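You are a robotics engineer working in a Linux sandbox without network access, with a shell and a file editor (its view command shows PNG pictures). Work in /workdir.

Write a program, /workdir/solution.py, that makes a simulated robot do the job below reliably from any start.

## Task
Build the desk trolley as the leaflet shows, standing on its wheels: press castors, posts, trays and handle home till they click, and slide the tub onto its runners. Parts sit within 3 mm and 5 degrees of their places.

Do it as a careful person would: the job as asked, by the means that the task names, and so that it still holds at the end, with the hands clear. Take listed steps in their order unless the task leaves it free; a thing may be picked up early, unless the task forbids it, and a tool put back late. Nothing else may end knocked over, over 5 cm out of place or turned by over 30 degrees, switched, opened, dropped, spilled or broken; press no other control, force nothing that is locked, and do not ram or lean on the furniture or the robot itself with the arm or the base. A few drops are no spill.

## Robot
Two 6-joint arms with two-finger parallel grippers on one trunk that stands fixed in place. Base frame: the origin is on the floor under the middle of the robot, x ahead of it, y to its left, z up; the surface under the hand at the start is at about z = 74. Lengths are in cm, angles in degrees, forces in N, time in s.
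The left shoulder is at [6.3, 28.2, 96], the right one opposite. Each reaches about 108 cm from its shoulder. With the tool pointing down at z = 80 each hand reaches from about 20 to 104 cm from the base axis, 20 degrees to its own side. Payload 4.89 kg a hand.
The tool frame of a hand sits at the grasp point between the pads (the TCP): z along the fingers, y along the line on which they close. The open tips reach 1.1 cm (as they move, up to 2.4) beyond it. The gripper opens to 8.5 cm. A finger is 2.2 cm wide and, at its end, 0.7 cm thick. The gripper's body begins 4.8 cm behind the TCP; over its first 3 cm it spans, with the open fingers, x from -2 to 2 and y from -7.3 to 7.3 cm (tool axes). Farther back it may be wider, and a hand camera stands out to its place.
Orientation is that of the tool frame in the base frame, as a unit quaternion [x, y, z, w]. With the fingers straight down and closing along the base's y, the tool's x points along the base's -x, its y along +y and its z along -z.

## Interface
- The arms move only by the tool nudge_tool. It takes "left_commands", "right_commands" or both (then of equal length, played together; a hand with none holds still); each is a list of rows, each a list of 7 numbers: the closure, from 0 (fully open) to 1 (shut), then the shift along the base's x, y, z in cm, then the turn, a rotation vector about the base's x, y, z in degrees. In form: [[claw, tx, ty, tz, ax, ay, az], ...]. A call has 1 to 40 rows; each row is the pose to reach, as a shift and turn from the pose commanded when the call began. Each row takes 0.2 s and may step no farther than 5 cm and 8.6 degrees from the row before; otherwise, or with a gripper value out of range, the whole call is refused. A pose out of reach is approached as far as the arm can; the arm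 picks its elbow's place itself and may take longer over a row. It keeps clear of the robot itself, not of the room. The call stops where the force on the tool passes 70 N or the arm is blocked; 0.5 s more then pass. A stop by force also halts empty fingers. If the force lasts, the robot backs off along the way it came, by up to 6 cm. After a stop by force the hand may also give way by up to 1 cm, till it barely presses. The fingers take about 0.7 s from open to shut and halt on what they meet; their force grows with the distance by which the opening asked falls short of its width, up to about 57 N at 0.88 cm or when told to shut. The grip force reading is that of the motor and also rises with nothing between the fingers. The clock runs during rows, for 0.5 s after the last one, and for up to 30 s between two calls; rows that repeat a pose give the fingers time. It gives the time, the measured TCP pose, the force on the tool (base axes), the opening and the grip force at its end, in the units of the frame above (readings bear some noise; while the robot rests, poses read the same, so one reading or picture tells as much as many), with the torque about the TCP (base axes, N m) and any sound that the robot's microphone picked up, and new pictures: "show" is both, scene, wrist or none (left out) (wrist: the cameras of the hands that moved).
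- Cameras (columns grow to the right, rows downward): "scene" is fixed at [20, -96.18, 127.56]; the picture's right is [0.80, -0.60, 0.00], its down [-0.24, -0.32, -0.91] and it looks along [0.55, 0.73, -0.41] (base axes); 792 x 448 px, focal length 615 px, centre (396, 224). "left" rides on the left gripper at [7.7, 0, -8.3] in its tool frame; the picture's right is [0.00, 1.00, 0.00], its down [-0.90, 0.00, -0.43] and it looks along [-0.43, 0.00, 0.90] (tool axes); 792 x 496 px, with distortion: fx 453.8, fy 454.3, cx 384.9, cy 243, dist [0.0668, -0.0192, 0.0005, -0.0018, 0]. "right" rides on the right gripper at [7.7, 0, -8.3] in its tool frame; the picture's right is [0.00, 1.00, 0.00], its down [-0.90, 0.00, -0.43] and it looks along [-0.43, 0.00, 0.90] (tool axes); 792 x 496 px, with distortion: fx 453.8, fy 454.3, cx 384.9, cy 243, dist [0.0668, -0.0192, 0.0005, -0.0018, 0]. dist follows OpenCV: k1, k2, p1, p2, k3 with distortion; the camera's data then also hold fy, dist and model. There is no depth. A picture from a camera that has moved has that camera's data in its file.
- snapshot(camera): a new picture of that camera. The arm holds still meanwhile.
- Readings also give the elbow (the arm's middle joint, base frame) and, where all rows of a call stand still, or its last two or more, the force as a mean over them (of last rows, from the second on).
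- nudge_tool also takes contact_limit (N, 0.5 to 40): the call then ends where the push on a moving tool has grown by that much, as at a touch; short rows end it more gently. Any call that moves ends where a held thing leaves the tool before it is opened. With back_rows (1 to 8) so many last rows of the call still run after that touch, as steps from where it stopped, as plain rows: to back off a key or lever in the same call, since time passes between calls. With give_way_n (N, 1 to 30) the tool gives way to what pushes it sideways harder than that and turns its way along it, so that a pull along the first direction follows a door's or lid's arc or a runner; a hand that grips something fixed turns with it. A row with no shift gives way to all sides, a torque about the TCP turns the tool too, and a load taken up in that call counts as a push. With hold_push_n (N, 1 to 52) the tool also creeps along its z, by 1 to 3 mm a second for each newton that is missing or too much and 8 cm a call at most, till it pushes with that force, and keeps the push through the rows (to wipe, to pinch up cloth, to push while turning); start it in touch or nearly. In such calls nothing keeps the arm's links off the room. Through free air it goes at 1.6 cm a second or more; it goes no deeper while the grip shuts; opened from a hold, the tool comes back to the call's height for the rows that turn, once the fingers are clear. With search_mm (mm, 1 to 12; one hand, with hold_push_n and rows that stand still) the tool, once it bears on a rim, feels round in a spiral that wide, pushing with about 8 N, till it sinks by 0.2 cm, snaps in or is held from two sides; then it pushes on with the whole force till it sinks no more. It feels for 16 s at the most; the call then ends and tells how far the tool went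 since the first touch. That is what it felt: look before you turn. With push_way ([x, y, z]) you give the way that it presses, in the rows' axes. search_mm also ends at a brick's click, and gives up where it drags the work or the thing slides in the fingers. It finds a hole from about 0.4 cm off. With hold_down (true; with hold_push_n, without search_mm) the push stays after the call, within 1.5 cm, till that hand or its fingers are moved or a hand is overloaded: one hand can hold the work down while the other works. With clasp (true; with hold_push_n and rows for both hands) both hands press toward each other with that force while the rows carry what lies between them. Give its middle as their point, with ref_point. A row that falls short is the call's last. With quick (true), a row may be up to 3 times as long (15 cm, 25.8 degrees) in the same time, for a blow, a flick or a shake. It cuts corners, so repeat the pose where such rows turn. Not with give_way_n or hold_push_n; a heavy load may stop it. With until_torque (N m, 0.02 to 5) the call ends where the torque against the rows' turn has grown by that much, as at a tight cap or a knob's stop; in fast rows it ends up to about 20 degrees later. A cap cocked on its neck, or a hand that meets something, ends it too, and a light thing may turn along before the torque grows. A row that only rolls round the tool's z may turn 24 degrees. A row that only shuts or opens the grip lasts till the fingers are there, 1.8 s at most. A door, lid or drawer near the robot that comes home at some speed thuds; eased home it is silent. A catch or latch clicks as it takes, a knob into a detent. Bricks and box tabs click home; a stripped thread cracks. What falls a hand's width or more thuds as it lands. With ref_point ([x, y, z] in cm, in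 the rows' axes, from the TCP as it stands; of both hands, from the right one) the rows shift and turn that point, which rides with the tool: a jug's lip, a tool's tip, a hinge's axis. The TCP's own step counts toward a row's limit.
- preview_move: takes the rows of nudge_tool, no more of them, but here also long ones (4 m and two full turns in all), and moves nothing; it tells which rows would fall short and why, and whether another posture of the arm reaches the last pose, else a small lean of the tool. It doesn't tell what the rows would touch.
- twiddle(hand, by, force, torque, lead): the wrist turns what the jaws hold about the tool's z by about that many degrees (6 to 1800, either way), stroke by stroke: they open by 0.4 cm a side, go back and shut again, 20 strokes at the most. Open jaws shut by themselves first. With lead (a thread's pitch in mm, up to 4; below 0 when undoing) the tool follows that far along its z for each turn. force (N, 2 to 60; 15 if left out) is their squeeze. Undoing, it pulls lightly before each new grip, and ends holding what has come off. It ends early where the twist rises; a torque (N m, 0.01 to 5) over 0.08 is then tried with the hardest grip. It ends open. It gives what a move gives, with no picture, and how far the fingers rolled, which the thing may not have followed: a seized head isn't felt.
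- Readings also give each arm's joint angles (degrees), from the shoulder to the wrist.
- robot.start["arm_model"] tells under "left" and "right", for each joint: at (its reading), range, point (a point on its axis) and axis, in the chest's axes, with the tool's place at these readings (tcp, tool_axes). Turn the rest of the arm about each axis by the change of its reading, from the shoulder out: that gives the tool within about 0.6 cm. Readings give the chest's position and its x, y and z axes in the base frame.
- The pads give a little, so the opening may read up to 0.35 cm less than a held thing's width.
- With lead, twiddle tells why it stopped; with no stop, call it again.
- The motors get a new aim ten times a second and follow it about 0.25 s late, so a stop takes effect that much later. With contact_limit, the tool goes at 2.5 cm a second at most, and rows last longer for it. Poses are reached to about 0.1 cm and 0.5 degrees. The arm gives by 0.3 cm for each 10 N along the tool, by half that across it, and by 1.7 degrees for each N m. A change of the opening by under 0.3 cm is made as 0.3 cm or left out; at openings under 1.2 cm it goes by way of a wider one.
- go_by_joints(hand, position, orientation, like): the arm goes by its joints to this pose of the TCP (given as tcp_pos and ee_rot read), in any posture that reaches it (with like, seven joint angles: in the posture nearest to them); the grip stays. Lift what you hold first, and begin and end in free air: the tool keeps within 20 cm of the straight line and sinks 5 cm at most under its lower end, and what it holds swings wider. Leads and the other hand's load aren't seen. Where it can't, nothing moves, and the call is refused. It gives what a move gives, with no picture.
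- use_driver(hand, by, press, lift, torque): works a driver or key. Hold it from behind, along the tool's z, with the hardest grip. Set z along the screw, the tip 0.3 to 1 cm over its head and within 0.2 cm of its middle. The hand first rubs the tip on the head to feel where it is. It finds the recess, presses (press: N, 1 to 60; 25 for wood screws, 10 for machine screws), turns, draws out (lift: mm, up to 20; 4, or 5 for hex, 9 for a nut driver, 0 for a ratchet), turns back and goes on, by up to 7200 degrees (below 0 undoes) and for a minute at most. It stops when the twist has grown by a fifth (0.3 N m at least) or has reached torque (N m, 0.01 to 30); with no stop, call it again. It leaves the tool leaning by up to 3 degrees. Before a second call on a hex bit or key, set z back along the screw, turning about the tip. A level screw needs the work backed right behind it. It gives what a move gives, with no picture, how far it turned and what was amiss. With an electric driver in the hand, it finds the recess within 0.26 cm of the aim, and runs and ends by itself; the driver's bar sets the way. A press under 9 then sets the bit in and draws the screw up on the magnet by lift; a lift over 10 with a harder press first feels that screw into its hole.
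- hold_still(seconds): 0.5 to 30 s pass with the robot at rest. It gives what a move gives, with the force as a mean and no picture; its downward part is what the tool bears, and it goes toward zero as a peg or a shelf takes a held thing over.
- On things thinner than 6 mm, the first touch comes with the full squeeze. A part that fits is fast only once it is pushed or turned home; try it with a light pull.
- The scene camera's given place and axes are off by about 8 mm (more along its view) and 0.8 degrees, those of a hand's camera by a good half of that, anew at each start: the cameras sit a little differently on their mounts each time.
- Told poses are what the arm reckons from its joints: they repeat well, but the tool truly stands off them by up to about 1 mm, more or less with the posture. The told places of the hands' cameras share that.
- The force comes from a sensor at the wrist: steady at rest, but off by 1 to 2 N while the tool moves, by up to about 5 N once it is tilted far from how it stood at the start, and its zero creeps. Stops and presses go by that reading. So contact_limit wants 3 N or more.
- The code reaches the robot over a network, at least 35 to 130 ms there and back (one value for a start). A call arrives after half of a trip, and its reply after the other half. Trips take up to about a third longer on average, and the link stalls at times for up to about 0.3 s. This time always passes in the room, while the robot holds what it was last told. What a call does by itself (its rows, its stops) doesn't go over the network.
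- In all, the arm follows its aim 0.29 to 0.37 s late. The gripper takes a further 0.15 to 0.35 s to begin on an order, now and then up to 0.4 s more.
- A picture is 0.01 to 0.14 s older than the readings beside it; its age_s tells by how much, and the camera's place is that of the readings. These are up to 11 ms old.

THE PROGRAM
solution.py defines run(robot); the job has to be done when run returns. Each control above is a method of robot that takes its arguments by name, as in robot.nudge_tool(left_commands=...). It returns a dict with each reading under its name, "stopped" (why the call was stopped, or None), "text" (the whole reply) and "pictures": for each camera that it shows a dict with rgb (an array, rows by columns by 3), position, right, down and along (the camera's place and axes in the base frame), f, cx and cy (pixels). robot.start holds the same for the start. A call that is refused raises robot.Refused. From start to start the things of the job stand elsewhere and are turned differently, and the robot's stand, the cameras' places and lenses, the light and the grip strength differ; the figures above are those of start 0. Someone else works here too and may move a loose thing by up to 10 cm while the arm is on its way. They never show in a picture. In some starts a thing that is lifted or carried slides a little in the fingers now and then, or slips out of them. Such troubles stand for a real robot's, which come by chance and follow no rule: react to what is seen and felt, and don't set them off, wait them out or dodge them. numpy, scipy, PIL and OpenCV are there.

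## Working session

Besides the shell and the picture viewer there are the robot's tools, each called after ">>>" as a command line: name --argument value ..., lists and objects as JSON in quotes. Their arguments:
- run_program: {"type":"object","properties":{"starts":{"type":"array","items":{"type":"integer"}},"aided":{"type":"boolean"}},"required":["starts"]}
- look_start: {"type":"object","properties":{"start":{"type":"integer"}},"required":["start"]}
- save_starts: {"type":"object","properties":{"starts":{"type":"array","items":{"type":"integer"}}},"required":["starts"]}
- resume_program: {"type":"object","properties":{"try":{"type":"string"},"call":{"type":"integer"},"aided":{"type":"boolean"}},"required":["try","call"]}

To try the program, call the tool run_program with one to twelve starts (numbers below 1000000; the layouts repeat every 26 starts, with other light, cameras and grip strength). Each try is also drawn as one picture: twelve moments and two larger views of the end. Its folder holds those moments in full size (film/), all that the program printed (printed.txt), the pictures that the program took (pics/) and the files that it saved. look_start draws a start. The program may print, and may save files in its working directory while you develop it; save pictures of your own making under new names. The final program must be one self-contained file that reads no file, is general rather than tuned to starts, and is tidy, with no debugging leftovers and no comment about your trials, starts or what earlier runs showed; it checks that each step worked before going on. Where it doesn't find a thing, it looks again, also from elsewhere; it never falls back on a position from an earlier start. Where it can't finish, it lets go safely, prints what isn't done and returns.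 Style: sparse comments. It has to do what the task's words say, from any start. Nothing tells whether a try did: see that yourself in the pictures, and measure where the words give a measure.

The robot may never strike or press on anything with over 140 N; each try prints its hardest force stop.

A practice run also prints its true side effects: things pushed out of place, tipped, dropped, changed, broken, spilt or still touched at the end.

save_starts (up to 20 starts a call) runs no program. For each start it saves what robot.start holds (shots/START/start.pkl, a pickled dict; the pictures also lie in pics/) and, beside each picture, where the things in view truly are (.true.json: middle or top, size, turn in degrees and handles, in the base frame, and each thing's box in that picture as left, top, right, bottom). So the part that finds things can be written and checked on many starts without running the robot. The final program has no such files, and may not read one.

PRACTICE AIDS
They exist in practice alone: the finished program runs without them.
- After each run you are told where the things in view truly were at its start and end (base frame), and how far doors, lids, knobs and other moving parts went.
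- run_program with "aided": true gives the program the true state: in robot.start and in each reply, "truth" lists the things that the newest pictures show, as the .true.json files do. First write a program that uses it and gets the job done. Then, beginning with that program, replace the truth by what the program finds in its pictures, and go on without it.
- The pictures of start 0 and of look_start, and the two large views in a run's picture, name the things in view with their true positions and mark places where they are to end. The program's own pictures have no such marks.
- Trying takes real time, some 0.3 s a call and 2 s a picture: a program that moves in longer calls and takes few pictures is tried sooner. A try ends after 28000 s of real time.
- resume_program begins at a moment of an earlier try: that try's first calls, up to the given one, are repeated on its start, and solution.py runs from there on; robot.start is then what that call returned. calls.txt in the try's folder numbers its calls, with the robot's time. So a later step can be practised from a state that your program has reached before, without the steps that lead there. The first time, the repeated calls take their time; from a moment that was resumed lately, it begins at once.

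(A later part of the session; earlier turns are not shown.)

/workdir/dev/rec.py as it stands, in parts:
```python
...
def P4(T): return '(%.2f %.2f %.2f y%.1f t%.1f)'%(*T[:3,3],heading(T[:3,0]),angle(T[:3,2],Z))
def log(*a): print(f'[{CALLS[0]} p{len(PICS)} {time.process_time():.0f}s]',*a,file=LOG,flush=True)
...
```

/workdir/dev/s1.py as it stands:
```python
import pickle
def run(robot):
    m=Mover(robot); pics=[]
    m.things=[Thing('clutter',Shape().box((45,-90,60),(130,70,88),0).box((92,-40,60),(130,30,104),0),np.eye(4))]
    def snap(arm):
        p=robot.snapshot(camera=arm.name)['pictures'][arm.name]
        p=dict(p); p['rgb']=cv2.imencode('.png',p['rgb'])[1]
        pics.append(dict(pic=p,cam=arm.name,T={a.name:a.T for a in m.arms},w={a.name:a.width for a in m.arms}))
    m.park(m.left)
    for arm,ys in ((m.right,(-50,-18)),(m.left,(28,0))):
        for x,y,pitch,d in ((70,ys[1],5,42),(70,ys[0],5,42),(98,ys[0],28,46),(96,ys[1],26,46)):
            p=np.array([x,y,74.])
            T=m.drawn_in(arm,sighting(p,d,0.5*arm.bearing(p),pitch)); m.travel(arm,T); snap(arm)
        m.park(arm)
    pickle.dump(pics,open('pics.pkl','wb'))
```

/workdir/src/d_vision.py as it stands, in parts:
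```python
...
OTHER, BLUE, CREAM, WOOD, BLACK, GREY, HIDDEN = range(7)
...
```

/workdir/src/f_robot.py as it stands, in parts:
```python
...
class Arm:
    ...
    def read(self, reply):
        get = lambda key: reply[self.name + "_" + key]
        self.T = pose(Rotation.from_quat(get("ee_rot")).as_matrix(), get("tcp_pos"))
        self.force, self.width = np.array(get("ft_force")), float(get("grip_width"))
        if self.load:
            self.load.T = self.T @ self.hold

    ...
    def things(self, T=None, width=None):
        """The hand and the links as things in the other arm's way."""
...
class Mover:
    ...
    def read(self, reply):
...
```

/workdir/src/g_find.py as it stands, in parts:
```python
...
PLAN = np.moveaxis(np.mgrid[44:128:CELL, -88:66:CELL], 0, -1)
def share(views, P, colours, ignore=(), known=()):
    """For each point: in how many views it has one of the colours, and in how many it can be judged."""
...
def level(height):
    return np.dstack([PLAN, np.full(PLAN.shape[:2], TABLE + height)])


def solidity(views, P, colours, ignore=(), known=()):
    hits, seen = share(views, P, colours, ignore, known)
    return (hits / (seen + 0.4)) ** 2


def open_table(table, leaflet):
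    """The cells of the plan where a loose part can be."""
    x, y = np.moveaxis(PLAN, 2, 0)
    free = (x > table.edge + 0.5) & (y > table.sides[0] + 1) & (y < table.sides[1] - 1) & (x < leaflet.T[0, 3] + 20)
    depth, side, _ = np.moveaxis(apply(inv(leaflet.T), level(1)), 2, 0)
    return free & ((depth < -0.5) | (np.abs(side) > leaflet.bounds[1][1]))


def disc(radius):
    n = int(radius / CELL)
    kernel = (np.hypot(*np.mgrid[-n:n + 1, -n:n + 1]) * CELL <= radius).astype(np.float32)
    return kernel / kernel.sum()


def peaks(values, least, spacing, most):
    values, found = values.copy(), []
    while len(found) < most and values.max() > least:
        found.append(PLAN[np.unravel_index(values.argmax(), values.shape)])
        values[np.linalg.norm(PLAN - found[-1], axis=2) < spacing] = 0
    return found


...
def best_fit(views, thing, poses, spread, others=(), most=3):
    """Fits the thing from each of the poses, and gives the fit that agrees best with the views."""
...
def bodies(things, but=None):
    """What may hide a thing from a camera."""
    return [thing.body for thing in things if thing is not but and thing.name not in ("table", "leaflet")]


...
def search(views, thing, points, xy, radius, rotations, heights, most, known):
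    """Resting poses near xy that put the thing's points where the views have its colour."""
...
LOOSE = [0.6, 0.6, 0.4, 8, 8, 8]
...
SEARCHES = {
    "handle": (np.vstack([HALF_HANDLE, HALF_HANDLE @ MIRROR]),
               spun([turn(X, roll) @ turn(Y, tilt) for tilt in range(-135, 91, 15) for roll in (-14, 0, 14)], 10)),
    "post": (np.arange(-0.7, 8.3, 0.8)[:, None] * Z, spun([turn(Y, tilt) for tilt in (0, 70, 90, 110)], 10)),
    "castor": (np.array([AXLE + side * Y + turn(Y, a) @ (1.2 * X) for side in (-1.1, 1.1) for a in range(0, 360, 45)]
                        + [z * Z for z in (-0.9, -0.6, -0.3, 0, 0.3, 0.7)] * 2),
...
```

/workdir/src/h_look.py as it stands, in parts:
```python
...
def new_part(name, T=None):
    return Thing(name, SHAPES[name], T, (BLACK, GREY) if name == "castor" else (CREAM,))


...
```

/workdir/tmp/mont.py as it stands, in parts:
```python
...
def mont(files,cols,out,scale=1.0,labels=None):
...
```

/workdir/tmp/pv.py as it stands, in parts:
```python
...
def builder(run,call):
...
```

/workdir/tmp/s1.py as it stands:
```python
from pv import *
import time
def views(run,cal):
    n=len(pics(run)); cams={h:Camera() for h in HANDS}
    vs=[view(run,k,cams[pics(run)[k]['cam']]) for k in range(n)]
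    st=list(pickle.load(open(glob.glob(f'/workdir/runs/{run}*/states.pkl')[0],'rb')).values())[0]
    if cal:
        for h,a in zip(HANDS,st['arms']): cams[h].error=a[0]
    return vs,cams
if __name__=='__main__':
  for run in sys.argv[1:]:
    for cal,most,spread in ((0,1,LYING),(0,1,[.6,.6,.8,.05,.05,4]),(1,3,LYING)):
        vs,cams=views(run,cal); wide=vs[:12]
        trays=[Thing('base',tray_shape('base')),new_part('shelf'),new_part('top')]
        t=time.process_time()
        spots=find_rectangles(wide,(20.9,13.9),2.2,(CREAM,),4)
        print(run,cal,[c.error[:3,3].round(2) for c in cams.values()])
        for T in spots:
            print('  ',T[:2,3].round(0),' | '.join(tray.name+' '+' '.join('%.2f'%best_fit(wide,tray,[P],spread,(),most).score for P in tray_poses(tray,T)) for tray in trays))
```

>>> run_program --starts '[1,3,4,5,6,7,8,9,11,12,13,14]'

```text
start 1: the program ran to its end; ended at 81 s after 53 calls; force stops 0; side effects: none; picture: runs/044_start1/film.png
truly, at the start (base frame, cm): desk trolley base middle [86.5, -11.5, 75.3], turned -90.0 degrees; small hanging tub middle [78.9, -60.9, 75.8], turned 1.0 degrees; small castor middle [74.2, -17.1, 74.7], turned -139.0 degrees; small castor middle [82.9, -43.4, 74.7], turned -149.0 degrees; small castor middle [70.7, -10.1, 74.7], turned 41.0 degrees; short post middle [72.2, 31.8, 79.5], turned -80.0 degrees; short post middle [73.0, 26.9, 79.5], turned -80.0 degrees; short post middle [73.9, 22.0, 79.5], turned -80.0 degrees; short post middle [74.7, 17.0, 79.5], turned -80.0 degrees; desk trolley shelf middle [95.5, 31.6, 75.3], turned -105.0 degrees; desk trolley top middle [97.8, -44.2, 75.8], turned -81.0 degrees; small push handle middle [99.2, -0.3, 75.7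], turned 176.0 degrees; short post middle [77.5, 32.7, 79.5], turned -80.0 degrees; short post middle [78.3, 27.8, 79.5], turned -80.0 degrees; short post middle [79.2, 22.9, 79.5], turned -80.0 degrees; short post middle [80.0, 18.0, 79.5], turned -80.0 degrees
truly, at the end (base frame, cm): desk trolley base middle [86.5, -11.5, 75.3], turned -90.0 degrees; small hanging tub middle [78.9, -60.9, 75.8], turned 1.0 degrees; small castor middle [74.2, -17.1, 74.7], turned -139.0 degrees; small castor middle [70.7, -10.1, 74.7], turned 41.0 degrees; short post middle [72.2, 31.8, 79.5], turned -80.0 degrees; short post middle [73.0, 26.9, 79.5], turned -80.0 degrees; short post middle [73.9, 22.0, 79.5], turned -80.0 degrees; short post middle [74.7, 17.0, 79.5], turned -80.0 degrees; desk trolley shelf middle [95.5, 31.6, 75.3], turned -105.0 degrees; desk trolley top middle [97.8, -44.2, 75.8], turned -81.0 degrees; small push handle middle [99.2, -0.3, 75.7], turned 176.0 degrees; short post middle [77.5, 32.7, 79.5], turned -80.0 degrees; short post middle [78.3, 27.8, 79.5], turned -80.0 degrees; short post middle [79.2, 22.9, 79.5], turned -80.0 degrees; short post middle [80.0, 18.0, 79.5], turned -80.0 degrees; small castor wheel middle [72.7, -8.3, 75.7], turned to -0.4 degrees (shut 0.0, open 360.0)
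truly, parts that move: small castor wheel turns from 0 (shut) to 360 (open) degrees: -0.4 at the start, -0.4 to -0.4 on the way, -0.4 at the end

start 3: the program ran to its end; ended at 85 s after 55 calls; force stops 0; side effects: none; picture: runs/044_start3/film.png
truly, at the start (base frame, cm): desk trolley base middle [81.5, -6.5, 75.3], turned -90.0 degrees; small hanging tub middle [69.8, -50.0, 75.8], turned 84.0 degrees; small castor middle [63.5, -6.1, 74.7], turned 136.0 degrees; small castor middle [69.2, -17.7, 74.7], turned -13.0 degrees; small castor middle [94.4, -25.0, 74.7], turned -105.0 degrees; short post middle [66.6, 38.8, 79.5], turned -96.0 degrees; short post middle [66.1, 33.8, 79.5], turned -96.0 degrees; short post middle [65.5, 28.9, 79.5], turned -96.0 degrees; short post middle [64.9, 23.9, 79.5], turned -96.0 degrees; desk trolley shelf middle [91.0, 33.7, 75.3], turned -139.0 degrees; desk trolley top middle [92.1, -41.1, 75.8], turned -17.0 degrees; small push handle middle [95.2, 1.0, 75.7], turned 163.0 degrees; short post middle [72.0, 38.2, 79.5], turned -96.0 degrees; short post middle [71.4, 33.2, 79.5], turned -96.0 degrees; short post middle [70.9, 28.3, 79.5], turned -96.0 degrees; short post middle [70.3, 23.3, 79.5], turned -96.0 degrees
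truly, at the end (base frame, cm): desk trolley base middle [81.5, -6.5, 75.3], turned -90.0 degrees; small hanging tub middle [69.8, -50.0, 75.8], turned 84.0 degrees; small castor middle [63.5, -6.1, 74.7], turned 136.0 degrees; small castor middle [78.0, -25.3, 74.8], turned 178.0 degrees; small castor middle [69.2, -17.7, 74.7], turned -13.0 degrees; small castor middle [94.4, -25.0, 74.7], turned -105.0 degrees; short post middle [66.6, 38.8, 79.5], turned -96.0 degrees; short post middle [66.1, 33.8, 79.5], turned -96.0 degrees; short post middle [65.5, 28.9, 79.5], turned -96.0 degrees; short post middle [64.9, 23.9, 79.5], turned -96.0 degrees; desk trolley shelf middle [91.0, 33.7, 75.3], turned -139.0 degrees; desk trolley top middle [92.1, -41.1, 75.8], turned -17.0 degrees; small push handle middle [95.2, 1.0, 75.7], turned 163.0 degrees; short post middle [72.0, 38.2, 79.5], turned -96.0 degrees; short post middle [71.4, 33.2, 79.5], turned -96.0 degrees; short post middle [70.9, 28.3, 79.5], turned -96.0 degrees

start 4: the program ran to its end; ended at 78 s after 55 calls; force stops 0; side effects: none; picture: runs/044_start4/film.png
truly, at the start (base frame, cm): desk trolley base middle [76.5, -1.5, 75.3], turned -90.0 degrees; small hanging tub middle [69.4, -39.2, 75.8], turned 93.0 degrees; small castor middle [58.8, 4.9, 74.7], turned -106.0 degrees; small castor middle [76.0, -18.6, 74.7], turned 54.0 degrees; small castor middle [91.6, -7.5, 74.7], turned 40.0 degrees; small castor middle [58.3, -4.7, 74.7], turned 152.0 degrees; short post middle [59.6, 39.0, 79.5], turned -87.0 degrees; short post middle [59.8, 34.0, 79.5], turned -87.0 degrees; short post middle [60.1, 29.0, 79.5], turned -87.0 degrees; short post middle [60.3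, 24.0, 79.5], turned -87.0 degrees; desk trolley shelf middle [84.4, 31.8, 75.3], turned 38.0 degrees; desk trolley top middle [86.9, -33.7, 75.8], turned -92.0 degrees; small push handle middle [66.5, 13.5, 78.3], turned -90.0 degrees; short post middle [65.0, 39.2, 79.5], turned -87.0 degrees; short post middle [65.2, 34.2, 79.5], turned -87.0 degrees; short post middle [65.5, 29.2, 79.5], turned -87.0 degrees
truly, at the end (base frame, cm): desk trolley base middle [76.5, -1.5, 75.3], turned -90.0 degrees; small hanging tub middle [69.4, -39.2, 75.8], turned 93.0 degrees; small castor middle [76.0, -18.6, 74.7], turned 54.0 degrees; small castor middle [91.6, -7.5, 74.7], turned 40.0 degrees; small castor middle [58.3, -4.7, 74.7], turned 152.0 degrees; desk trolley shelf middle [84.4, 31.8, 75.3], turned 38.0 degrees; desk trolley top middle [86.9, -33.7, 75.8], turned -92.0 degrees; small push handle middle [66.5, 13.5, 78.3], turned -90.0 degrees; small castor wheel middle [77.6, -16.4, 75.7], turned to -1.0 degrees (shut 0.0, open 360.0); small castor hood middle [93.2, -6.1, 75.4], turned to 0.0 degrees (shut 0.0, open 360.0); small castor wheel middle [93.7, -5.7, 75.7], turned to -1.0 degrees (shut 0.0, open 360.0); small castor hood middle [77.2, -16.9, 75.4], turned to -0.0 degrees (shut 0.0, open 360.0); handle block middle [66.5, 14.8, 74.9], turned -90.0 degrees; small castor wheel middle [58.1, 2.3, 75.7], turned to -0.2 degrees (shut 0.0, open 360.0); small castor hood middle [58.3, 3.0, 75.4], turned to 0.0 degrees (shut 0.0, open 360.0); small castor hood middle [56.5, -3.7, 75.4], turned to -0.0 degrees (shut 0.0, open 360.0)
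truly, parts that move: small castor wheel turns from 0 (shut) to 360 (open) degrees: -1 at the start, -1 to -1 on the way, -1 at the end; small castor hood turns from 0 (shut) to 360 (open) degrees: 0 at the start, 0 to 0 on the way, 0 at the end; small castor wheel turns from 0 (shut) to 360 (open) degrees: -1 at the start, -1 to -1 on the way, -1 at the end; small castor hood turns from 0 (shut) to 360 (open) degrees: -0 at the start, -0 to -0 on the way, -0 at the end; small castor wheel turns from 0 (shut) to 360 (open) degrees: -0.2 at the start, -0.2 to -0.2 on the way, -0.2 at the end; small castor hood turns from 0 (shut) to 360 (open) degrees: 0 at the start, 0 to 0 on the way, 0 at the end; small castor hood turns from 0 (shut) to 360 (open) degrees: -0 at the start, -0 to -0 on the way, -0 at the end

start 5: the program ran to its end; ended at 79 s after 55 calls; force stops 0; side effects: none; picture: runs/044_start5/film.png
truly, at the start (base frame, cm): 
truly, at the end (base frame, cm):

start 6: the program ran to its end; ended at 83 s after 55 calls; force stops 0; side effects: none; picture: runs/044_start6/film.png
truly, at the start (base frame, cm): desk trolley base middle [86.5, -6.5, 75.3], turned -90.0 degrees; small hanging tub middle [80.6, -48.2, 75.8], turned -99.0 degrees; small castor middle [88.3, -32.4, 74.7], turned 53.0 degrees; small castor middle [67.8, 2.0, 74.7], turned -177.0 degrees; small castor middle [70.3, -39.5, 74.7], turned -81.0 degrees; short post middle [71.2, 33.1, 79.5], turned -85.0 degrees; short post middle [71.6, 28.1, 79.5], turned -85.0 degrees; short post middle [72.0, 23.1, 79.5], turned -85.0 degrees; short post middle [72.4, 18.1, 79.5], turned -85.0 degrees; desk trolley shelf middle [96.4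, 29.3, 75.3], turned -27.0 degrees; desk trolley top middle [101.1, -42.4, 75.8], turned -68.0 degrees; small push handle middle [67.0, -8.3, 75.7], turned 176.0 degrees; short post middle [76.6, 33.5, 79.5], turned -85.0 degrees; short post middle [77.0, 28.5, 79.5], turned -85.0 degrees; short post middle [77.4, 23.6, 79.5], turned -85.0 degrees; short post middle [77.8, 18.6, 79.5], turned -85.0 degrees
truly, at the end (base frame, cm): desk trolley base middle [86.5, -6.5, 75.3], turned -90.0 degrees; small hanging tub middle [80.6, -48.2, 75.8], turned -99.0 degrees; small castor middle [88.3, -32.4, 74.7], turned 53.0 degrees; small castor middle [101.0, -0.4, 74.7], turned -178.0 degrees; small castor middle [67.8, 2.0, 74.7], turned -177.0 degrees; short post middle [71.2, 33.1, 79.5], turned -85.0 degrees; short post middle [71.6, 28.1, 79.5], turned -85.0 degrees; short post middle [72.0, 23.1, 79.5], turned -85.0 degrees; short post middle [72.4, 18.1, 79.5], turned -85.0 degrees; desk trolley shelf middle [96.4, 29.3, 75.3], turned -27.0 degrees; desk trolley top middle [101.1, -42.4, 75.8], turned -68.0 degrees; small push handle middle [67.0, -8.3, 75.7], turned 176.0 degrees; short post middle [76.6, 33.5, 79.5], turned -85.0 degrees; short post middle [77.0, 28.5, 79.5], turned -85.0 degrees; short post middle [77.4, 23.6, 79.5], turned -85.0 degrees; short post middle [77.8, 18.6, 79.5], turned -85.0 degrees
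truly, parts that move: small castor wheel turns from 0 (shut) to 360 (open) degrees: -0.4 at the start, -0.4 to -0.2 on the way, -0.2 at the end

start 7: the program ran to its end; ended at 84 s after 55 calls; force stops 0; side effects: none; picture: runs/044_start7/film.png
truly, at the start (base frame, cm): desk trolley base middle [81.5, -6.5, 75.3], turned -90.0 degrees; small hanging tub middle [70.2, -48.2, 75.8], turned 65.0 degrees; small castor middle [66.2, -1.3, 74.7], turned -55.0 degrees; small castor middle [68.6, 4.2, 74.6], turned 99.0 degrees; small castor middle [78.3, -23.9, 74.7], turned 96.0 degrees; small castor middle [92.6, -6.7, 75.3], turned -164.0 degrees; short post middle [63.7, 35.4, 79.5], turned -85.0 degrees; short post middle [64.2, 30.5, 79.5], turned -85.0 degrees; short post middle [64.6, 25.5, 79.5], turned -85.0 degrees; short post middle [65.1, 20.5, 79.5], turned -85.0 degrees; desk trolley shelf middle [99.2, 21.8, 75.3], turned -5.0 degrees; desk trolley top middle [89.0, -39.6, 75.8], turned -86.0 degrees; small push handle middle [82.2, 14.8, 75.9], turned -168.0 degrees; short post middle [69.1, 35.9, 79.5], turned -85.0 degrees; short post middle [69.6, 30.9, 79.5], turned -85.0 degrees; short post middle [70.0, 26.0, 79.5], turned -85.0 degrees
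truly, at the end (base frame, cm): desk trolley base middle [81.5, -6.5, 75.3], turned -90.0 degrees; small hanging tub middle [70.2, -48.2, 75.8], turned 65.0 degrees; small castor middle [68.6, 4.2, 74.6], turned 99.0 degrees; small castor middle [78.3, -23.9, 74.7], turned 96.0 degrees; small castor middle [92.6, -6.7, 75.3], turned -164.0 degrees; short post middle [63.7, 35.4, 79.5], turned -85.0 degrees; short post middle [64.2, 30.5, 79.5], turned -85.0 degrees; short post middle [64.6, 25.5, 79.5], turned -85.0 degrees; short post middle [65.1, 20.5, 79.5], turned -85.0 degrees; desk trolley shelf middle [99.2, 21.8, 75.3], turned -5.0 degrees; desk trolley top middle [89.0, -39.6, 75.8], turned -86.0 degrees; small push handle middle [82.2, 14.8, 75.9], turned -168.0 degrees; short post middle [69.1, 35.9, 79.5], turned -85.0 degrees; short post middle [69.6, 30.9, 79.5], turned -85.0 degrees; short post middle [70.0, 26.0, 79.5], turned -85.0 degrees; short post middle [70.5, 21.0, 79.5], turned -85.0 degrees

start 8: the program ran to its end; ended at 79 s after 53 calls; force stops 0; side effects: none; picture: runs/044_start8/film.png
truly, at the start (base frame, cm): desk trolley base middle [86.5, -21.5, 75.3], turned -90.0 degrees; small hanging tub middle [77.9, -65.5, 75.8], turned 176.0 degrees; small castor middle [89.5, -37.1, 74.7], turned -84.0 degrees; small castor middle [67.9, -28.6, 74.7], turned -6.0 degrees; small castor middle [83.2, -34.7, 74.7], turned 160.0 degrees; small castor middle [76.2, -55.3, 74.7], turned -146.0 degrees; short post middle [70.1, 17.5, 79.5], turned -92.0 degrees; short post middle [69.9, 12.5, 79.5], turned -92.0 degrees; short post middle [69.8, 7.5, 79.5], turned -92.0 degrees; short post middle [69.6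, 2.5, 79.5], turned -92.0 degrees; desk trolley shelf middle [97.9, 17.9, 75.3], turned 7.0 degrees; desk trolley top middle [101.6, -54.4, 75.8], turned -14.0 degrees; small push handle middle [78.1, -6.0, 78.3], turned -89.0 degrees; short post middle [75.5, 17.3, 79.5], turned -92.0 degrees; short post middle [75.3, 12.3, 79.5], turned -92.0 degrees; short post middle [75.1, 7.3, 79.5], turned -92.0 degrees
truly, at the end (base frame, cm): desk trolley base middle [86.5, -21.5, 75.3], turned -90.0 degrees; small hanging tub middle [77.9, -65.5, 75.8], turned 176.0 degrees; small castor middle [89.5, -37.1, 74.7], turned -84.0 degrees; small castor middle [67.9, -28.6, 74.7], turned -6.0 degrees; small castor middle [83.2, -34.7, 74.7], turned 160.0 degrees; short post middle [70.1, 17.5, 79.5], turned -92.0 degrees; short post middle [69.9, 12.5, 79.5], turned -92.0 degrees; short post middle [69.8, 7.5, 79.5], turned -92.0 degrees; short post middle [69.6, 2.5, 79.5], turned -92.0 degrees; desk trolley shelf middle [97.9, 17.9, 75.3], turned 7.0 degrees; desk trolley top middle [101.6, -54.4, 75.8], turned -14.0 degrees; small push handle middle [78.1, -6.0, 78.3], turned -89.0 degrees; short post middle [75.5, 17.3, 79.5], turned -92.0 degrees; short post middle [75.3, 12.3, 79.5], turned -92.0 degrees; short post middle [75.1, 7.3, 79.5], turned -92.0 degrees; short post middle [75.0, 2.3, 79.5], turned -92.0 degrees

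start 9: the program ran to its end; ended at 86 s after 55 calls; force stops 0; side effects: none; picture: runs/044_start9/film.png
truly, at the start (base frame, cm): desk trolley base middle [76.5, -6.5, 75.3], turned -90.0 degrees; small hanging tub middle [65.5, -45.9, 75.8], turned -122.0 degrees; small castor middle [86.1, -22.2, 75.3], turned -124.0 degrees; small castor middle [56.9, -26.7, 74.7], turned 112.0 degrees; small castor middle [65.1, -8.3, 74.7], turned 83.0 degrees; short post middle [60.0, 34.6, 79.5], turned -83.0 degrees; short post middle [60.7, 29.7, 79.5], turned -83.0 degrees; short post middle [61.3, 24.7, 79.5], turned -83.0 degrees; short post middle [62.0, 19.8, 79.5], turned -83.0 degrees; desk trolley shelf middle [82.9, 29.5, 75.3], turned 108.0 degrees; desk trolley top middle [85.5, -36.8, 75.8], turned -106.0 degrees; small push handle middle [61.8, 6.2, 76.0], turned 18.0 degrees; short post middle [65.4, 35.3, 79.5], turned -83.0 degrees; short post middle [66.0, 30.4, 79.5], turned -83.0 degrees; short post middle [66.7, 25.4, 79.5], turned -83.0 degrees; short post middle [67.3, 20.4, 79.5], turned -83.0 degrees
truly, at the end (base frame, cm): desk trolley base middle [76.5, -6.5, 75.3], turned -90.0 degrees; small hanging tub middle [65.5, -45.9, 75.8], turned -122.0 degrees; small castor middle [86.1, -22.2, 75.3], turned -124.0 degrees; small castor middle [56.9, -26.7, 74.7], turned 112.0 degrees; small castor middle [65.1, -8.3, 74.7], turned 83.0 degrees; short post middle [60.0, 34.6, 79.5], turned -83.0 degrees; short post middle [60.7, 29.7, 79.5], turned -83.0 degrees; short post middle [61.3, 24.7, 79.5], turned -83.0 degrees; short post middle [62.0, 19.8, 79.5], turned -83.0 degrees; desk trolley shelf middle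 [82.9, 29.5, 75.3], turned 108.0 degrees; desk trolley top middle [85.5, -36.8, 75.8], turned -106.0 degrees; small push handle middle [61.8, 6.2, 76.0], turned 18.0 degrees; short post middle [65.4, 35.3, 79.5], turned -83.0 degrees; short post middle [66.0, 30.4, 79.5], turned -83.0 degrees; short post middle [66.7, 25.4, 79.5], turned -83.0 degrees; short post middle [67.3, 20.4, 79.5], turned -83.0 degrees
truly, parts that move: small castor wheel turns from 0 (shut) to 360 (open) degrees: 2.2 at the start, 2.2 to 2.2 on the way, 2.2 at the end

start 11: the program ran to its end; ended at 84 s after 55 calls; force stops 0; side effects: none; picture: runs/044_start11/film.png
truly, at the start (base frame, cm): desk trolley base middle [86.5, -6.5, 75.3], turned -90.0 degrees; small hanging tub middle [81.3, -46.9, 75.8], turned -81.0 degrees; small castor middle [73.0, -16.8, 74.7], turned 162.0 degrees; small castor middle [75.6, -6.2, 74.7], turned -92.0 degrees; short post middle [73.6, 38.6, 79.5], turned -89.0 degrees; short post middle [73.8, 33.6, 79.5], turned -89.0 degrees; short post middle [73.9, 28.6, 79.5], turned -89.0 degrees; short post middle [74.0, 23.6, 79.5], turned -89.0 degrees; desk trolley shelf middle [97.1, 28.4, 75.3], turned -102.0 degrees; desk trolley top middle [105.2, -42.0, 75.8], turned -150.0 degrees; small push handle middle [67.7, 5.1, 75.4], turned -130.0 degrees; short post middle [79.0, 38.7, 79.5], turned -89.0 degrees; short post middle [79.2, 33.7, 79.5], turned -89.0 degrees; short post middle [79.3, 28.7, 79.5], turned -89.0 degrees; short post middle [79.4, 23.7, 79.5], turned -89.0 degrees; post block middle [76.5, 31.2, 74.9], turned -89.0 degrees
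truly, at the end (base frame, cm): desk trolley base middle [86.5, -6.5, 75.3], turned -90.0 degrees; small hanging tub middle [81.3, -46.9, 75.8], turned -81.0 degrees; small castor middle [73.0, -16.8, 74.7], turned 162.0 degrees; small castor middle [75.6, -6.2, 74.7], turned -92.0 degrees; small castor middle [76.4, -2.2, 74.7], turned -150.0 degrees; short post middle [73.6, 38.6, 79.5], turned -89.0 degrees; short post middle [73.8, 33.6, 79.5], turned -89.0 degrees; short post middle [73.9, 28.6, 79.5], turned -89.0 degrees; short post middle [74.0, 23.6, 79.5], turned -89.0 degrees; desk trolley shelf middle [97.1, 28.4, 75.3], turned -102.0 degrees; desk trolley top middle [105.2, -42.0, 75.8], turned -150.0 degrees; small push handle middle [67.7, 5.1, 75.4], turned -130.0 degrees; short post middle [79.0, 38.7, 79.5], turned -89.0 degrees; short post middle [79.2, 33.7, 79.5], turned -89.0 degrees; short post middle [79.3, 28.7, 79.5], turned -89.0 degrees; short post middle [79.4, 23.7, 79.5], turned -89.0 degrees
truly, parts that move: small castor wheel turns from 0 (shut) to 360 (open) degrees: -0.2 at the start, -1 to -0.2 on the way, -1 at the end; small castor hood turns from 0 (shut) to 360 (open) degrees: 0 at the start, 0 to 0 on the way, 0 at the end

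start 12: the program ran to its end; ended at 80 s after 55 calls; force stops 0; side effects: none; picture: runs/044_start12/film.png
truly, at the start (base frame, cm): desk trolley base middle [81.5, -6.5, 75.3], turned -90.0 degrees; small hanging tub middle [74.6, -45.2, 75.8], turned -126.0 degrees; small castor middle [64.9, -16.2, 74.7], turned -66.0 degrees; small castor middle [84.0, -25.5, 74.7], turned 87.0 degrees; small castor middle [69.1, -12.3, 74.7], turned -101.0 degrees; small castor middle [69.3, 0.0, 74.7], turned 154.0 degrees; short post middle [71.5, 32.9, 79.5], turned -86.0 degrees; short post middle [71.8, 27.9, 79.5], turned -86.0 degrees; short post middle [72.1, 22.9, 79.5], turned -86.0 degrees; short post middle [72.5, 17.9, 79.5], turned -86.0 degrees; desk trolley shelf middle [90.1, 19.1, 75.3], turned -86.0 degrees; desk trolley top middle [97.8, -36.0, 75.8], turned 77.0 degrees; small push handle middle [70.9, 8.8, 78.3], turned -89.0 degrees; short post middle [76.9, 33.2, 79.5], turned -86.0 degrees; short post middle [77.2, 28.2, 79.5], turned -86.0 degrees; short post middle [77.5, 23.2, 79.5], turned -86.0 degrees
truly, at the end (base frame, cm): desk trolley base middle [81.5, -6.5, 75.3], turned -90.0 degrees; small hanging tub middle [74.6, -45.2, 75.8], turned -126.0 degrees; small castor middle [64.9, -16.2, 74.7], turned -66.0 degrees; small castor middle [84.0, -25.5, 74.7], turned 87.0 degrees; small castor middle [69.1, -12.3, 74.7], turned -101.0 degrees; small castor middle [69.3, 0.0, 74.7], turned 154.0 degrees; short post middle [71.5, 32.9, 79.5], turned -86.0 degrees; short post middle [71.8, 27.9, 79.5], turned -86.0 degrees; short post middle [72.1, 22.9, 79.5], turned -86.0 degrees; short post middle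 [72.5, 17.9, 79.5], turned -86.0 degrees; desk trolley shelf middle [90.1, 19.1, 75.3], turned -86.0 degrees; desk trolley top middle [97.8, -36.0, 75.8], turned 77.0 degrees; small push handle middle [70.9, 8.8, 78.3], turned -89.0 degrees; short post middle [76.9, 33.2, 79.5], turned -86.0 degrees; short post middle [77.2, 28.2, 79.5], turned -86.0 degrees; short post middle [77.5, 23.2, 79.5], turned -86.0 degrees

start 13: the program ran to its end; ended at 79 s after 53 calls; force stops 0; side effects: none; picture: runs/044_start13/film.png
truly, at the start (base frame, cm): desk trolley base middle [86.5, -16.5, 75.3], turned -90.0 degrees; small hanging tub middle [73.9, -53.4, 75.8], turned -91.0 degrees; small castor middle [83.6, -32.2, 74.7], turned -125.0 degrees; small castor middle [69.0, -22.9, 74.7], turned -106.0 degrees; small castor middle [72.1, -63.1, 74.7], turned -174.0 degrees; small castor middle [87.7, -31.6, 74.7], turned 74.0 degrees; short post middle [75.3, 24.0, 79.5], turned -103.0 degrees; short post middle [74.2, 19.2, 79.5], turned -103.0 degrees; short post middle [73.1, 14.3, 79.5], turned -103.0 degrees; short post middle [72.0, 9.4, 79.5], turned -103.0 degrees; desk trolley shelf middle [93.2, 19.5, 75.3], turned 93.0 degrees; desk trolley top middle [94.4, -55.3, 75.8], turned 88.0 degrees; small push handle middle [82.3, -0.9, 78.3], turned -89.0 degrees; short post middle [80.5, 22.8, 79.5], turned -103.0 degrees; short post middle [79.4, 18.0, 79.5], turned -103.0 degrees; short post middle [78.3, 13.1, 79.5], turned -103.0 degrees
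truly, at the end (base frame, cm): desk trolley base middle [86.5, -16.5, 75.3], turned -90.0 degrees; small hanging tub middle [73.9, -53.4, 75.8], turned -91.0 degrees; small castor middle [83.6, -32.2, 74.7], turned -125.0 degrees; small castor middle [69.0, -22.9, 74.7], turned -106.0 degrees; small castor middle [87.7, -31.6, 74.7], turned 74.0 degrees; short post middle [75.3, 24.0, 79.5], turned -103.0 degrees; short post middle [74.2, 19.2, 79.5], turned -103.0 degrees; short post middle [73.1, 14.3, 79.5], turned -103.0 degrees; desk trolley shelf middle [93.2, 19.5, 75.3], turned 93.0 degrees; desk trolley top middle [94.4, -55.3, 75.8], turned 88.0 degrees; small push handle middle [82.3, -0.9, 78.3], turned -89.0 degrees; short post middle [80.5, 22.8, 79.5], turned -103.0 degrees; short post middle [79.4, 18.0, 79.5], turned -103.0 degrees; short post middle [78.3, 13.1, 79.5], turned -103.0 degrees; small castor wheel middle [88.5, -29.0, 75.7], turned to 3.5 degrees (shut 0.0, open 360.0); small castor hood middle [88.3, -29.6, 75.4], turned to -0.8 degrees (shut 0.0, open 360.0)
truly, parts that move: small castor hood turns from 0 (shut) to 360 (open) degrees: 0 at the start, -0.8 to 0 on the way, -0.8 at the end; small castor wheel turns from 0 (shut) to 360 (open) degrees: 3.5 at the start, -1 to 3.5 on the way, 3.5 at the end

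start 14: the program ran to its end; ended at 77 s after 53 calls; force stops 0; side effects: none; picture: runs/044_start14/film.png
truly, at the start (base frame, cm): desk trolley base middle [86.5, -16.5, 75.3], turned -90.0 degrees; small hanging tub middle [87.2, -61.3, 75.8], turned -91.0 degrees; small castor middle [76.2, -23.2, 74.6], turned 9.0 degrees; small castor middle [72.9, -16.9, 74.7], turned -61.0 degrees; small castor middle [71.3, -8.1, 74.7], turned -116.0 degrees; small castor middle [74.5, -47.2, 74.6], turned 99.0 degrees; short post middle [70.8, 25.9, 79.5], turned -91.0 degrees; short post middle [70.8, 20.9, 79.5], turned -91.0 degrees; short post middle [70.7, 15.9, 79.5], turned -91.0 degrees; short post middle [70.6, 10.9, 79.5], turned -91.0 degrees; desk trolley shelf middle [101.6, 19.3, 75.3], turned -37.0 degrees; desk trolley top middle [93.7, -39.9, 75.8], turned 96.0 degrees; small push handle middle [100.7, -15.9, 75.7], turned 3.0 degrees; short post middle [76.2, 25.9, 79.5], turned -91.0 degrees; short post middle [76.2, 20.9, 79.5], turned -91.0 degrees; short post middle [76.1, 15.9, 79.5], turned -91.0 degrees
truly, at the end (base frame, cm): desk trolley base middle [86.5, -16.5, 75.3], turned -90.0 degrees; small hanging tub middle [87.2, -61.3, 75.8], turned -91.0 degrees; small castor middle [76.2, -23.2, 74.6], turned 9.0 degrees; small castor middle [72.9, -16.9, 74.7], turned -61.0 degrees; small castor middle [71.3, -8.1, 74.7], turned -116.0 degrees; small castor middle [74.5, -47.2, 74.6], turned 99.0 degrees; short post middle [70.8, 25.9, 79.5], turned -91.0 degrees; short post middle [70.8, 20.9, 79.5], turned -91.0 degrees; desk trolley shelf middle [101.6, 19.3, 75.3], turned -37.0 degrees; desk trolley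 top middle [93.7, -39.9, 75.8], turned 96.0 degrees; small push handle middle [100.7, -15.9, 75.7], turned 3.0 degrees; short post middle [76.2, 25.9, 79.5], turned -91.0 degrees; short post middle [76.2, 20.9, 79.5], turned -91.0 degrees; small castor wheel middle [77.4, -25.5, 75.8], turned to 4.5 degrees (shut 0.0, open 360.0); small castor hood middle [77.2, -24.9, 75.5], turned to 2.3 degrees (shut 0.0, open 360.0); small castor wheel middle [74.2, -19.2, 75.7], turned to -0.2 degrees (shut 0.0, open 360.0)
truly, parts that move: small castor hood turns from 0 (shut) to 360 (open) degrees: 0.1 at the start, 0.1 to 2.3 on the way, 2.3 at the end; small castor wheel turns from 0 (shut) to 360 (open) degrees: -1 at the start, -1 to -0.2 on the way, -0.2 at the end; small castor wheel turns from 0 (shut) to 360 (open) degrees: 4.5 at the start, 4.5 to 4.5 on the way, 4.5 at the end; small castor wheel turns from 0 (shut) to 360 (open) degrees: -0.2 at the start, -0.2 to -0.2 on the way, -0.2 at the end
```

```bash
cd /workdir; cat > tmp/sum.py <<'EOF'
import sys,glob,re
for d in sorted(glob.glob(f'/workdir/runs/{sys.argv[1]}_*'),key=lambda d:int(d.split('start')[1])):
    L=open(d+'/log.txt').read().split('\n')
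    l=[x for x in L if 'take_stock' in x][:1]
    w=[x for x in L if 'wall' in x][-1:]
    out=[]
    for n,x,y,z,yaw,t in re.findall(r'(\w+)\((\S+) (\S+) (\S+) y(\S+) t(\S+)\)',l[0] if l else ''): out.append(f'{n[:2]} {float(x):.0f},{float(y):.0f} {float(yaw):.0f}'+(f'/{float(t):.0f}' if n in('handle','castor') or (float(t)>1 and n!='base') else ''))
    print(d.split('start')[1],'|'.join(out),l[0][-3:] if l else L[-3:],w[0].split(']')[0][-3:] if w else '',w[0][-8:] if w else '')
EOF
python3 tmp/sum.py 044
```

```text
1 ba 87,-11 90|sh 96,32 75|to 98,-44 -81|tu 79,-61 1|ha 102,-0 176/134|ca 74,-17 77/90|ca 71,-10 42/51|ca 84,-47 51/52|ca 83,-44 -147/50 3 8 30s wall 196
3 ba 82,-6 90|sh 91,34 41|to 92,-41 -17|tu 70,-50 84|ha 98,0 163/134|ca 70,-18 -13/52|ca 94,-25 -105/53|ca 75,-27 3/73|ca 63,-6 139/50 3 8 30s wall 197
4 ba 76,-2 90|sh 84,32 38|to 87,-34 -92|tu 69,-39 93|ha 67,15 -90/0|ca 76,-18 53/51|ca 92,-7 41/53|ca 58,-5 150/51|ca 59,5 -106/50 3 8 30s wall 196
5 ba 81,-7 90|sh 94,35 127|to 97,-40 -173|tu 73,-46 120|ha 92,10 -94/133|ca 99,-16 82/62|ca 81,-25 38/51|ca 71,4 -146/51|ca 69,-3 163/52 3 8 34s wall 201
6 ba 87,-6 90|sh 96,29 153|to 101,-42 -68|tu 81,-48 81|ca 89,-32 53/51|ca 101,-0 -178/52|ca 67,2 -175/51|ca 70,-40 -88/52 3 8 31s wall 206
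7 ba 82,-6 90|sh 99,22 175|to 89,-40 -86|tu 70,-48 65|ha 85,15 -168/102|ca 78,-23 95/51|ca 66,-2 -58/52|ca 93,-6 -164/90|ca 69,4 100/68 3 8 30s wall 205
8 ba 87,-21 90|sh 98,18 7|to 102,-54 -14|tu 78,-66 176|ha 78,-5 -89/0|ca 83,-35 161/50|ca 90,-37 -83/52|ca 68,-29 -5/52|ca 76,-56 -148/51 3 8 31s wall 197
9 ba 76,-6 90|sh 83,30 108|to 85,-37 -106|tu 65,-46 58|ha 59,5 19/100|ca 65,-8 82/50|ca 87,-23 -127/94|ca 57,-26 112/52|ca 62,-27 41/67 3 8 31s wall 208
11 ba 87,-6 90|sh 97,28 78|to 105,-42 -150|tu 81,-47 99|ha 69,7 -130/124|ca 76,-7 -95/52|ca 76,-2 -150/50|ca 105,-9 -23/85|ca 73,-17 163/50 3 8 30s wall 198
12 ba 82,-7 90|sh 90,19 94|to 98,-36 77|tu 75,-45 54|ca 69,-13 -97/53|ca 84,-25 -94/82|ca 69,0 154/51|ca 65,-16 -3/84 3 8 32s wall 205
13 ba 86,-17 90|sh 93,20 93|to 94,-55 88|tu 74,-53 89|ha 82,0 -89/0|ca 88,-31 71/51|ca 83,-32 -124/51|ca 69,-23 -107/52|ca 72,-63 -173/50 3 8 31s wall 197
14 ba 86,-17 90|sh 101,19 142|to 94,-40 96|tu 87,-61 89|ha 98,-16 3/133|ca 73,-17 -62/49|ca 71,-8 -119/51|ca 76,-24 10/65|ca 75,-47 99/64 3 8 32s wall 192
```

```bash
cd /workdir
cd tmp && cat > s2.py <<'EOF'
from s1 import *
def first(run): return list(pickle.load(open(glob.glob(f'/workdir/runs/{run}*/states.pkl')[0],'rb')))[0]
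if __name__=='__main__':
  for run in sys.argv[1:]:
    b=builder(run,first(run)); vs,_=views(run,1)
    known=[t for t in b.things[1:] if t.name not in('handle','castor')]; free=open_table(b.table,b.leaflet); thing=new_part('handle')
    solid = free * np.maximum.reduce([solidity(vs, level(z), (CREAM,), (), known) for z in (0.9, 2.2, 3.6, 6.3)])
    print(run,b.table.edge,[(t.name,P4(t.T)) for t in b.holders])
    for xy in peaks(cv2.filter2D((solid > 0.4) * solid, -1, disc(6)), 0.015, 8, 3):
        poses = search(vs, thing, *SEARCHES['handle'][:1], xy, 3.6, SEARCHES['handle'][1], (0, 0.9, 1.7, 2.6), 5, known)
        print(xy)
        for T in poses:
            f=best_fit(vs,thing,[T],LOOSE,bodies(known),4); print('   ',P4(T),P4(f.T),round(f.score,2))
    cv2.imwrite(f'/workdir/tmp/sol_{run}.png',(solid*255)[::-1,::-1].astype(np.uint8))
EOF
python3 s2.py 044_start6 044_start12
```

```text
044_start6 64.6 [('holder', '(74.68 25.89 74.00 y94.7 t0.0)'), ('holder', '(74.55 -26.67 73.99 y89.9 t0.0)'), ('holder', '(77.03 10.52 73.97 y-0.1 t0.0)')]
[127.2 -58.4]
    (132.52 -53.93 76.76 y-178.0 t32.8) (132.57 -54.15 76.73 y-174.4 t31.7) 0.32
    (129.69 -56.41 78.56 y158.0 t32.8) (129.85 -56.30 78.73 y165.4 t38.9) 0.34
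    (127.90 -53.14 79.97 y-120.0 t90.0) (127.80 -53.26 79.88 y-119.4 t89.9) 0.21
    (130.36 -54.76 79.10 y-70.0 t90.0) (130.24 -54.96 79.06 y-76.8 t91.3) 0.23
    (133.10 -57.66 77.30 y60.0 t90.0) (133.32 -57.73 77.56 y76.3 t94.3) 0.18
[127.6  39.2]
    (131.84 40.40 78.08 y180.0 t30.0) (131.71 40.65 78.04 y-179.6 t30.9) 0.27
    (134.03 36.80 77.72 y0.0 t90.0) (133.83 36.78 77.77 y-175.3 t95.5) 0.22
    (128.64 40.36 79.97 y110.0 t90.0) (128.32 40.35 79.93 y130.5 t95.1) 0.18
    (130.32 42.26 79.14 y-22.1 t75.5) (130.27 42.26 79.12 y-21.4 t76.1) 0.07
    (132.72 34.34 77.34 y22.1 t75.5) (132.65 34.41 77.32 y30.8 t76.2) 0.08
[127.6 -41.6]
    (133.76 -40.96 77.30 y-70.0 t90.0) (133.60 -41.26 77.47 y-106.4 t99.3) 0.27
    (133.59 -42.62 76.87 y-10.0 t75.0) (133.55 -42.59 76.82 y-14.4 t75.4) 0.1
    (133.04 -41.00 77.18 y180.0 t30.0) (132.75 -40.75 77.08 y175.6 t32.0) 0.23
    (128.90 -39.94 79.97 y-120.0 t90.0) (128.94 -39.66 79.97 y-131.4 t92.7) 0.13
    (128.63 -41.63 79.74 y6.4 t133.3) (128.46 -41.73 79.63 y6.5 t133.9) 0.24
044_start12 59.4 [('holder', '(74.95 25.58 74.01 y93.8 t0.0)'), ('holder', '(69.57 -27.27 74.00 y90.0 t0.0)'), ('holder', '(70.89 10.13 74.02 y0.8 t0.0)')]
[127.6 -44.4]
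    (132.42 -44.40 75.07 y0.0 t75.0) (132.10 -44.17 74.60 y-10.6 t70.9) 0.05
    (130.67 -44.40 75.30 y180.0 t15.0) (130.63 -44.27 75.29 y177.7 t15.2) 0.07
    (128.37 -44.40 77.17 y0.0 t90.0) (128.37 -44.35 77.16 y84.1 t89.9) 0.04
    (131.10 -45.46 76.40 y60.0 t90.0) (130.65 -45.42 76.25 y73.6 t93.2) 0.13
    (127.10 -42.74 78.17 y-120.0 t90.0) (126.75 -42.86 78.14 y-141.9 t97.4) 0.14
[127.6 -52.4]
    (126.83 -50.03 77.94 y6.4 t133.3) (126.64 -50.31 77.82 y4.8 t132.7) 0.14
    (126.84 -50.04 78.17 y110.0 t90.0) (126.63 -49.93 78.12 y110.6 t90.6) 0.07
    (129.72 -50.06 76.44 y22.1 t75.5) (129.49 -50.02 76.33 y23.6 t75.7) 0.07
    (128.54 -50.06 76.76 y168.0 t32.8) (128.29 -50.14 76.62 y170.1 t33.0) 0.21
    (131.10 -47.14 76.40 y-60.0 t90.0) (131.02 -47.19 76.45 y-74.2 t93.6) 0.06
[127.6  32.4]
    (132.32 37.06 76.74 y-163.6 t46.7) (132.23 37.04 76.72 y-161.9 t47.5) 0.02
    (133.16 37.24 76.40 y-70.0 t90.0) (133.16 37.24 76.40 y-69.9 t90.0) 0.0
    (127.21 34.91 79.32 y10.0 t135.0) (127.11 34.86 79.24 y13.2 t134.3) 0.03
    (130.76 35.41 77.23 y-57.3 t119.0) (130.88 35.38 77.45 y-54.4 t121.5) 0.09
    (127.22 34.91 78.97 y10.0 t90.0) (127.27 34.68 79.00 y115.7 t90.3) 0.06
```

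```bash
cd /workdir/tmp && cat > s3.py <<'EOF'
from s2 import *
ims=[]
for run in sys.argv[1:]:
    b=builder(run,first(run)); vs,_=views(run,1); vs=vs[:12]
    hits, seen = share(vs, level(0), (BLUE,), (BLACK,))
    blue=hits>0.6*seen
    im=np.zeros(blue.shape+(3,),np.uint8); im[blue]=(200,100,0); im[...,2]=255*solidity(vs,level(3.6),(CREAM,)); im[...,1]+=(80*(seen==0)).astype(np.uint8)
    ims.append(cv2.resize(im[::-1,::-1],None,fx=1.3,fy=1.3)); print(run,b.table.edge,b.table.sides,np.percentile(PLAN[blue][:,0],(99,99.7)),P4(b.leaflet.T))
mont(ims,3,'/workdir/tmp/a.png',1,labels=sys.argv[1:])
EOF
python3 s3.py 044_start6 044_start12 044_start4 044_start9 044_start11 044_start8
```

```text
044_start6 64.6 (np.float64(-66.4), np.float64(53.20000000000002)) [127.2 127.6] (109.46 -6.14 74.00 y4.0 t28.0)
044_start12 59.4 (np.float64(-66.4), np.float64(53.599999999999994)) [127.2 127.6] (107.42 1.68 74.00 y2.0 t28.0)
044_start4 54.599999999999994 (np.float64(-61.599999999999994), np.float64(58.400000000000006)) [123.2 124. ] (100.20 8.40 74.00 y0.0 t28.0)
044_start9 54.599999999999994 (np.float64(-66.4), np.float64(53.20000000000002)) [123.6 124. ] (101.84 -11.22 74.00 y4.0 t28.0)
044_start11 64.6 (np.float64(-66.4), np.float64(53.599999999999994)) [127.2 127.6] (110.31 -5.38 74.00 y-4.0 t28.0)
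044_start8 64.6 (np.float64(-82.0), np.float64(38.400000000000006)) [127.2 127.6] (109.92 -21.67 74.00 y10.0 t28.0)
```

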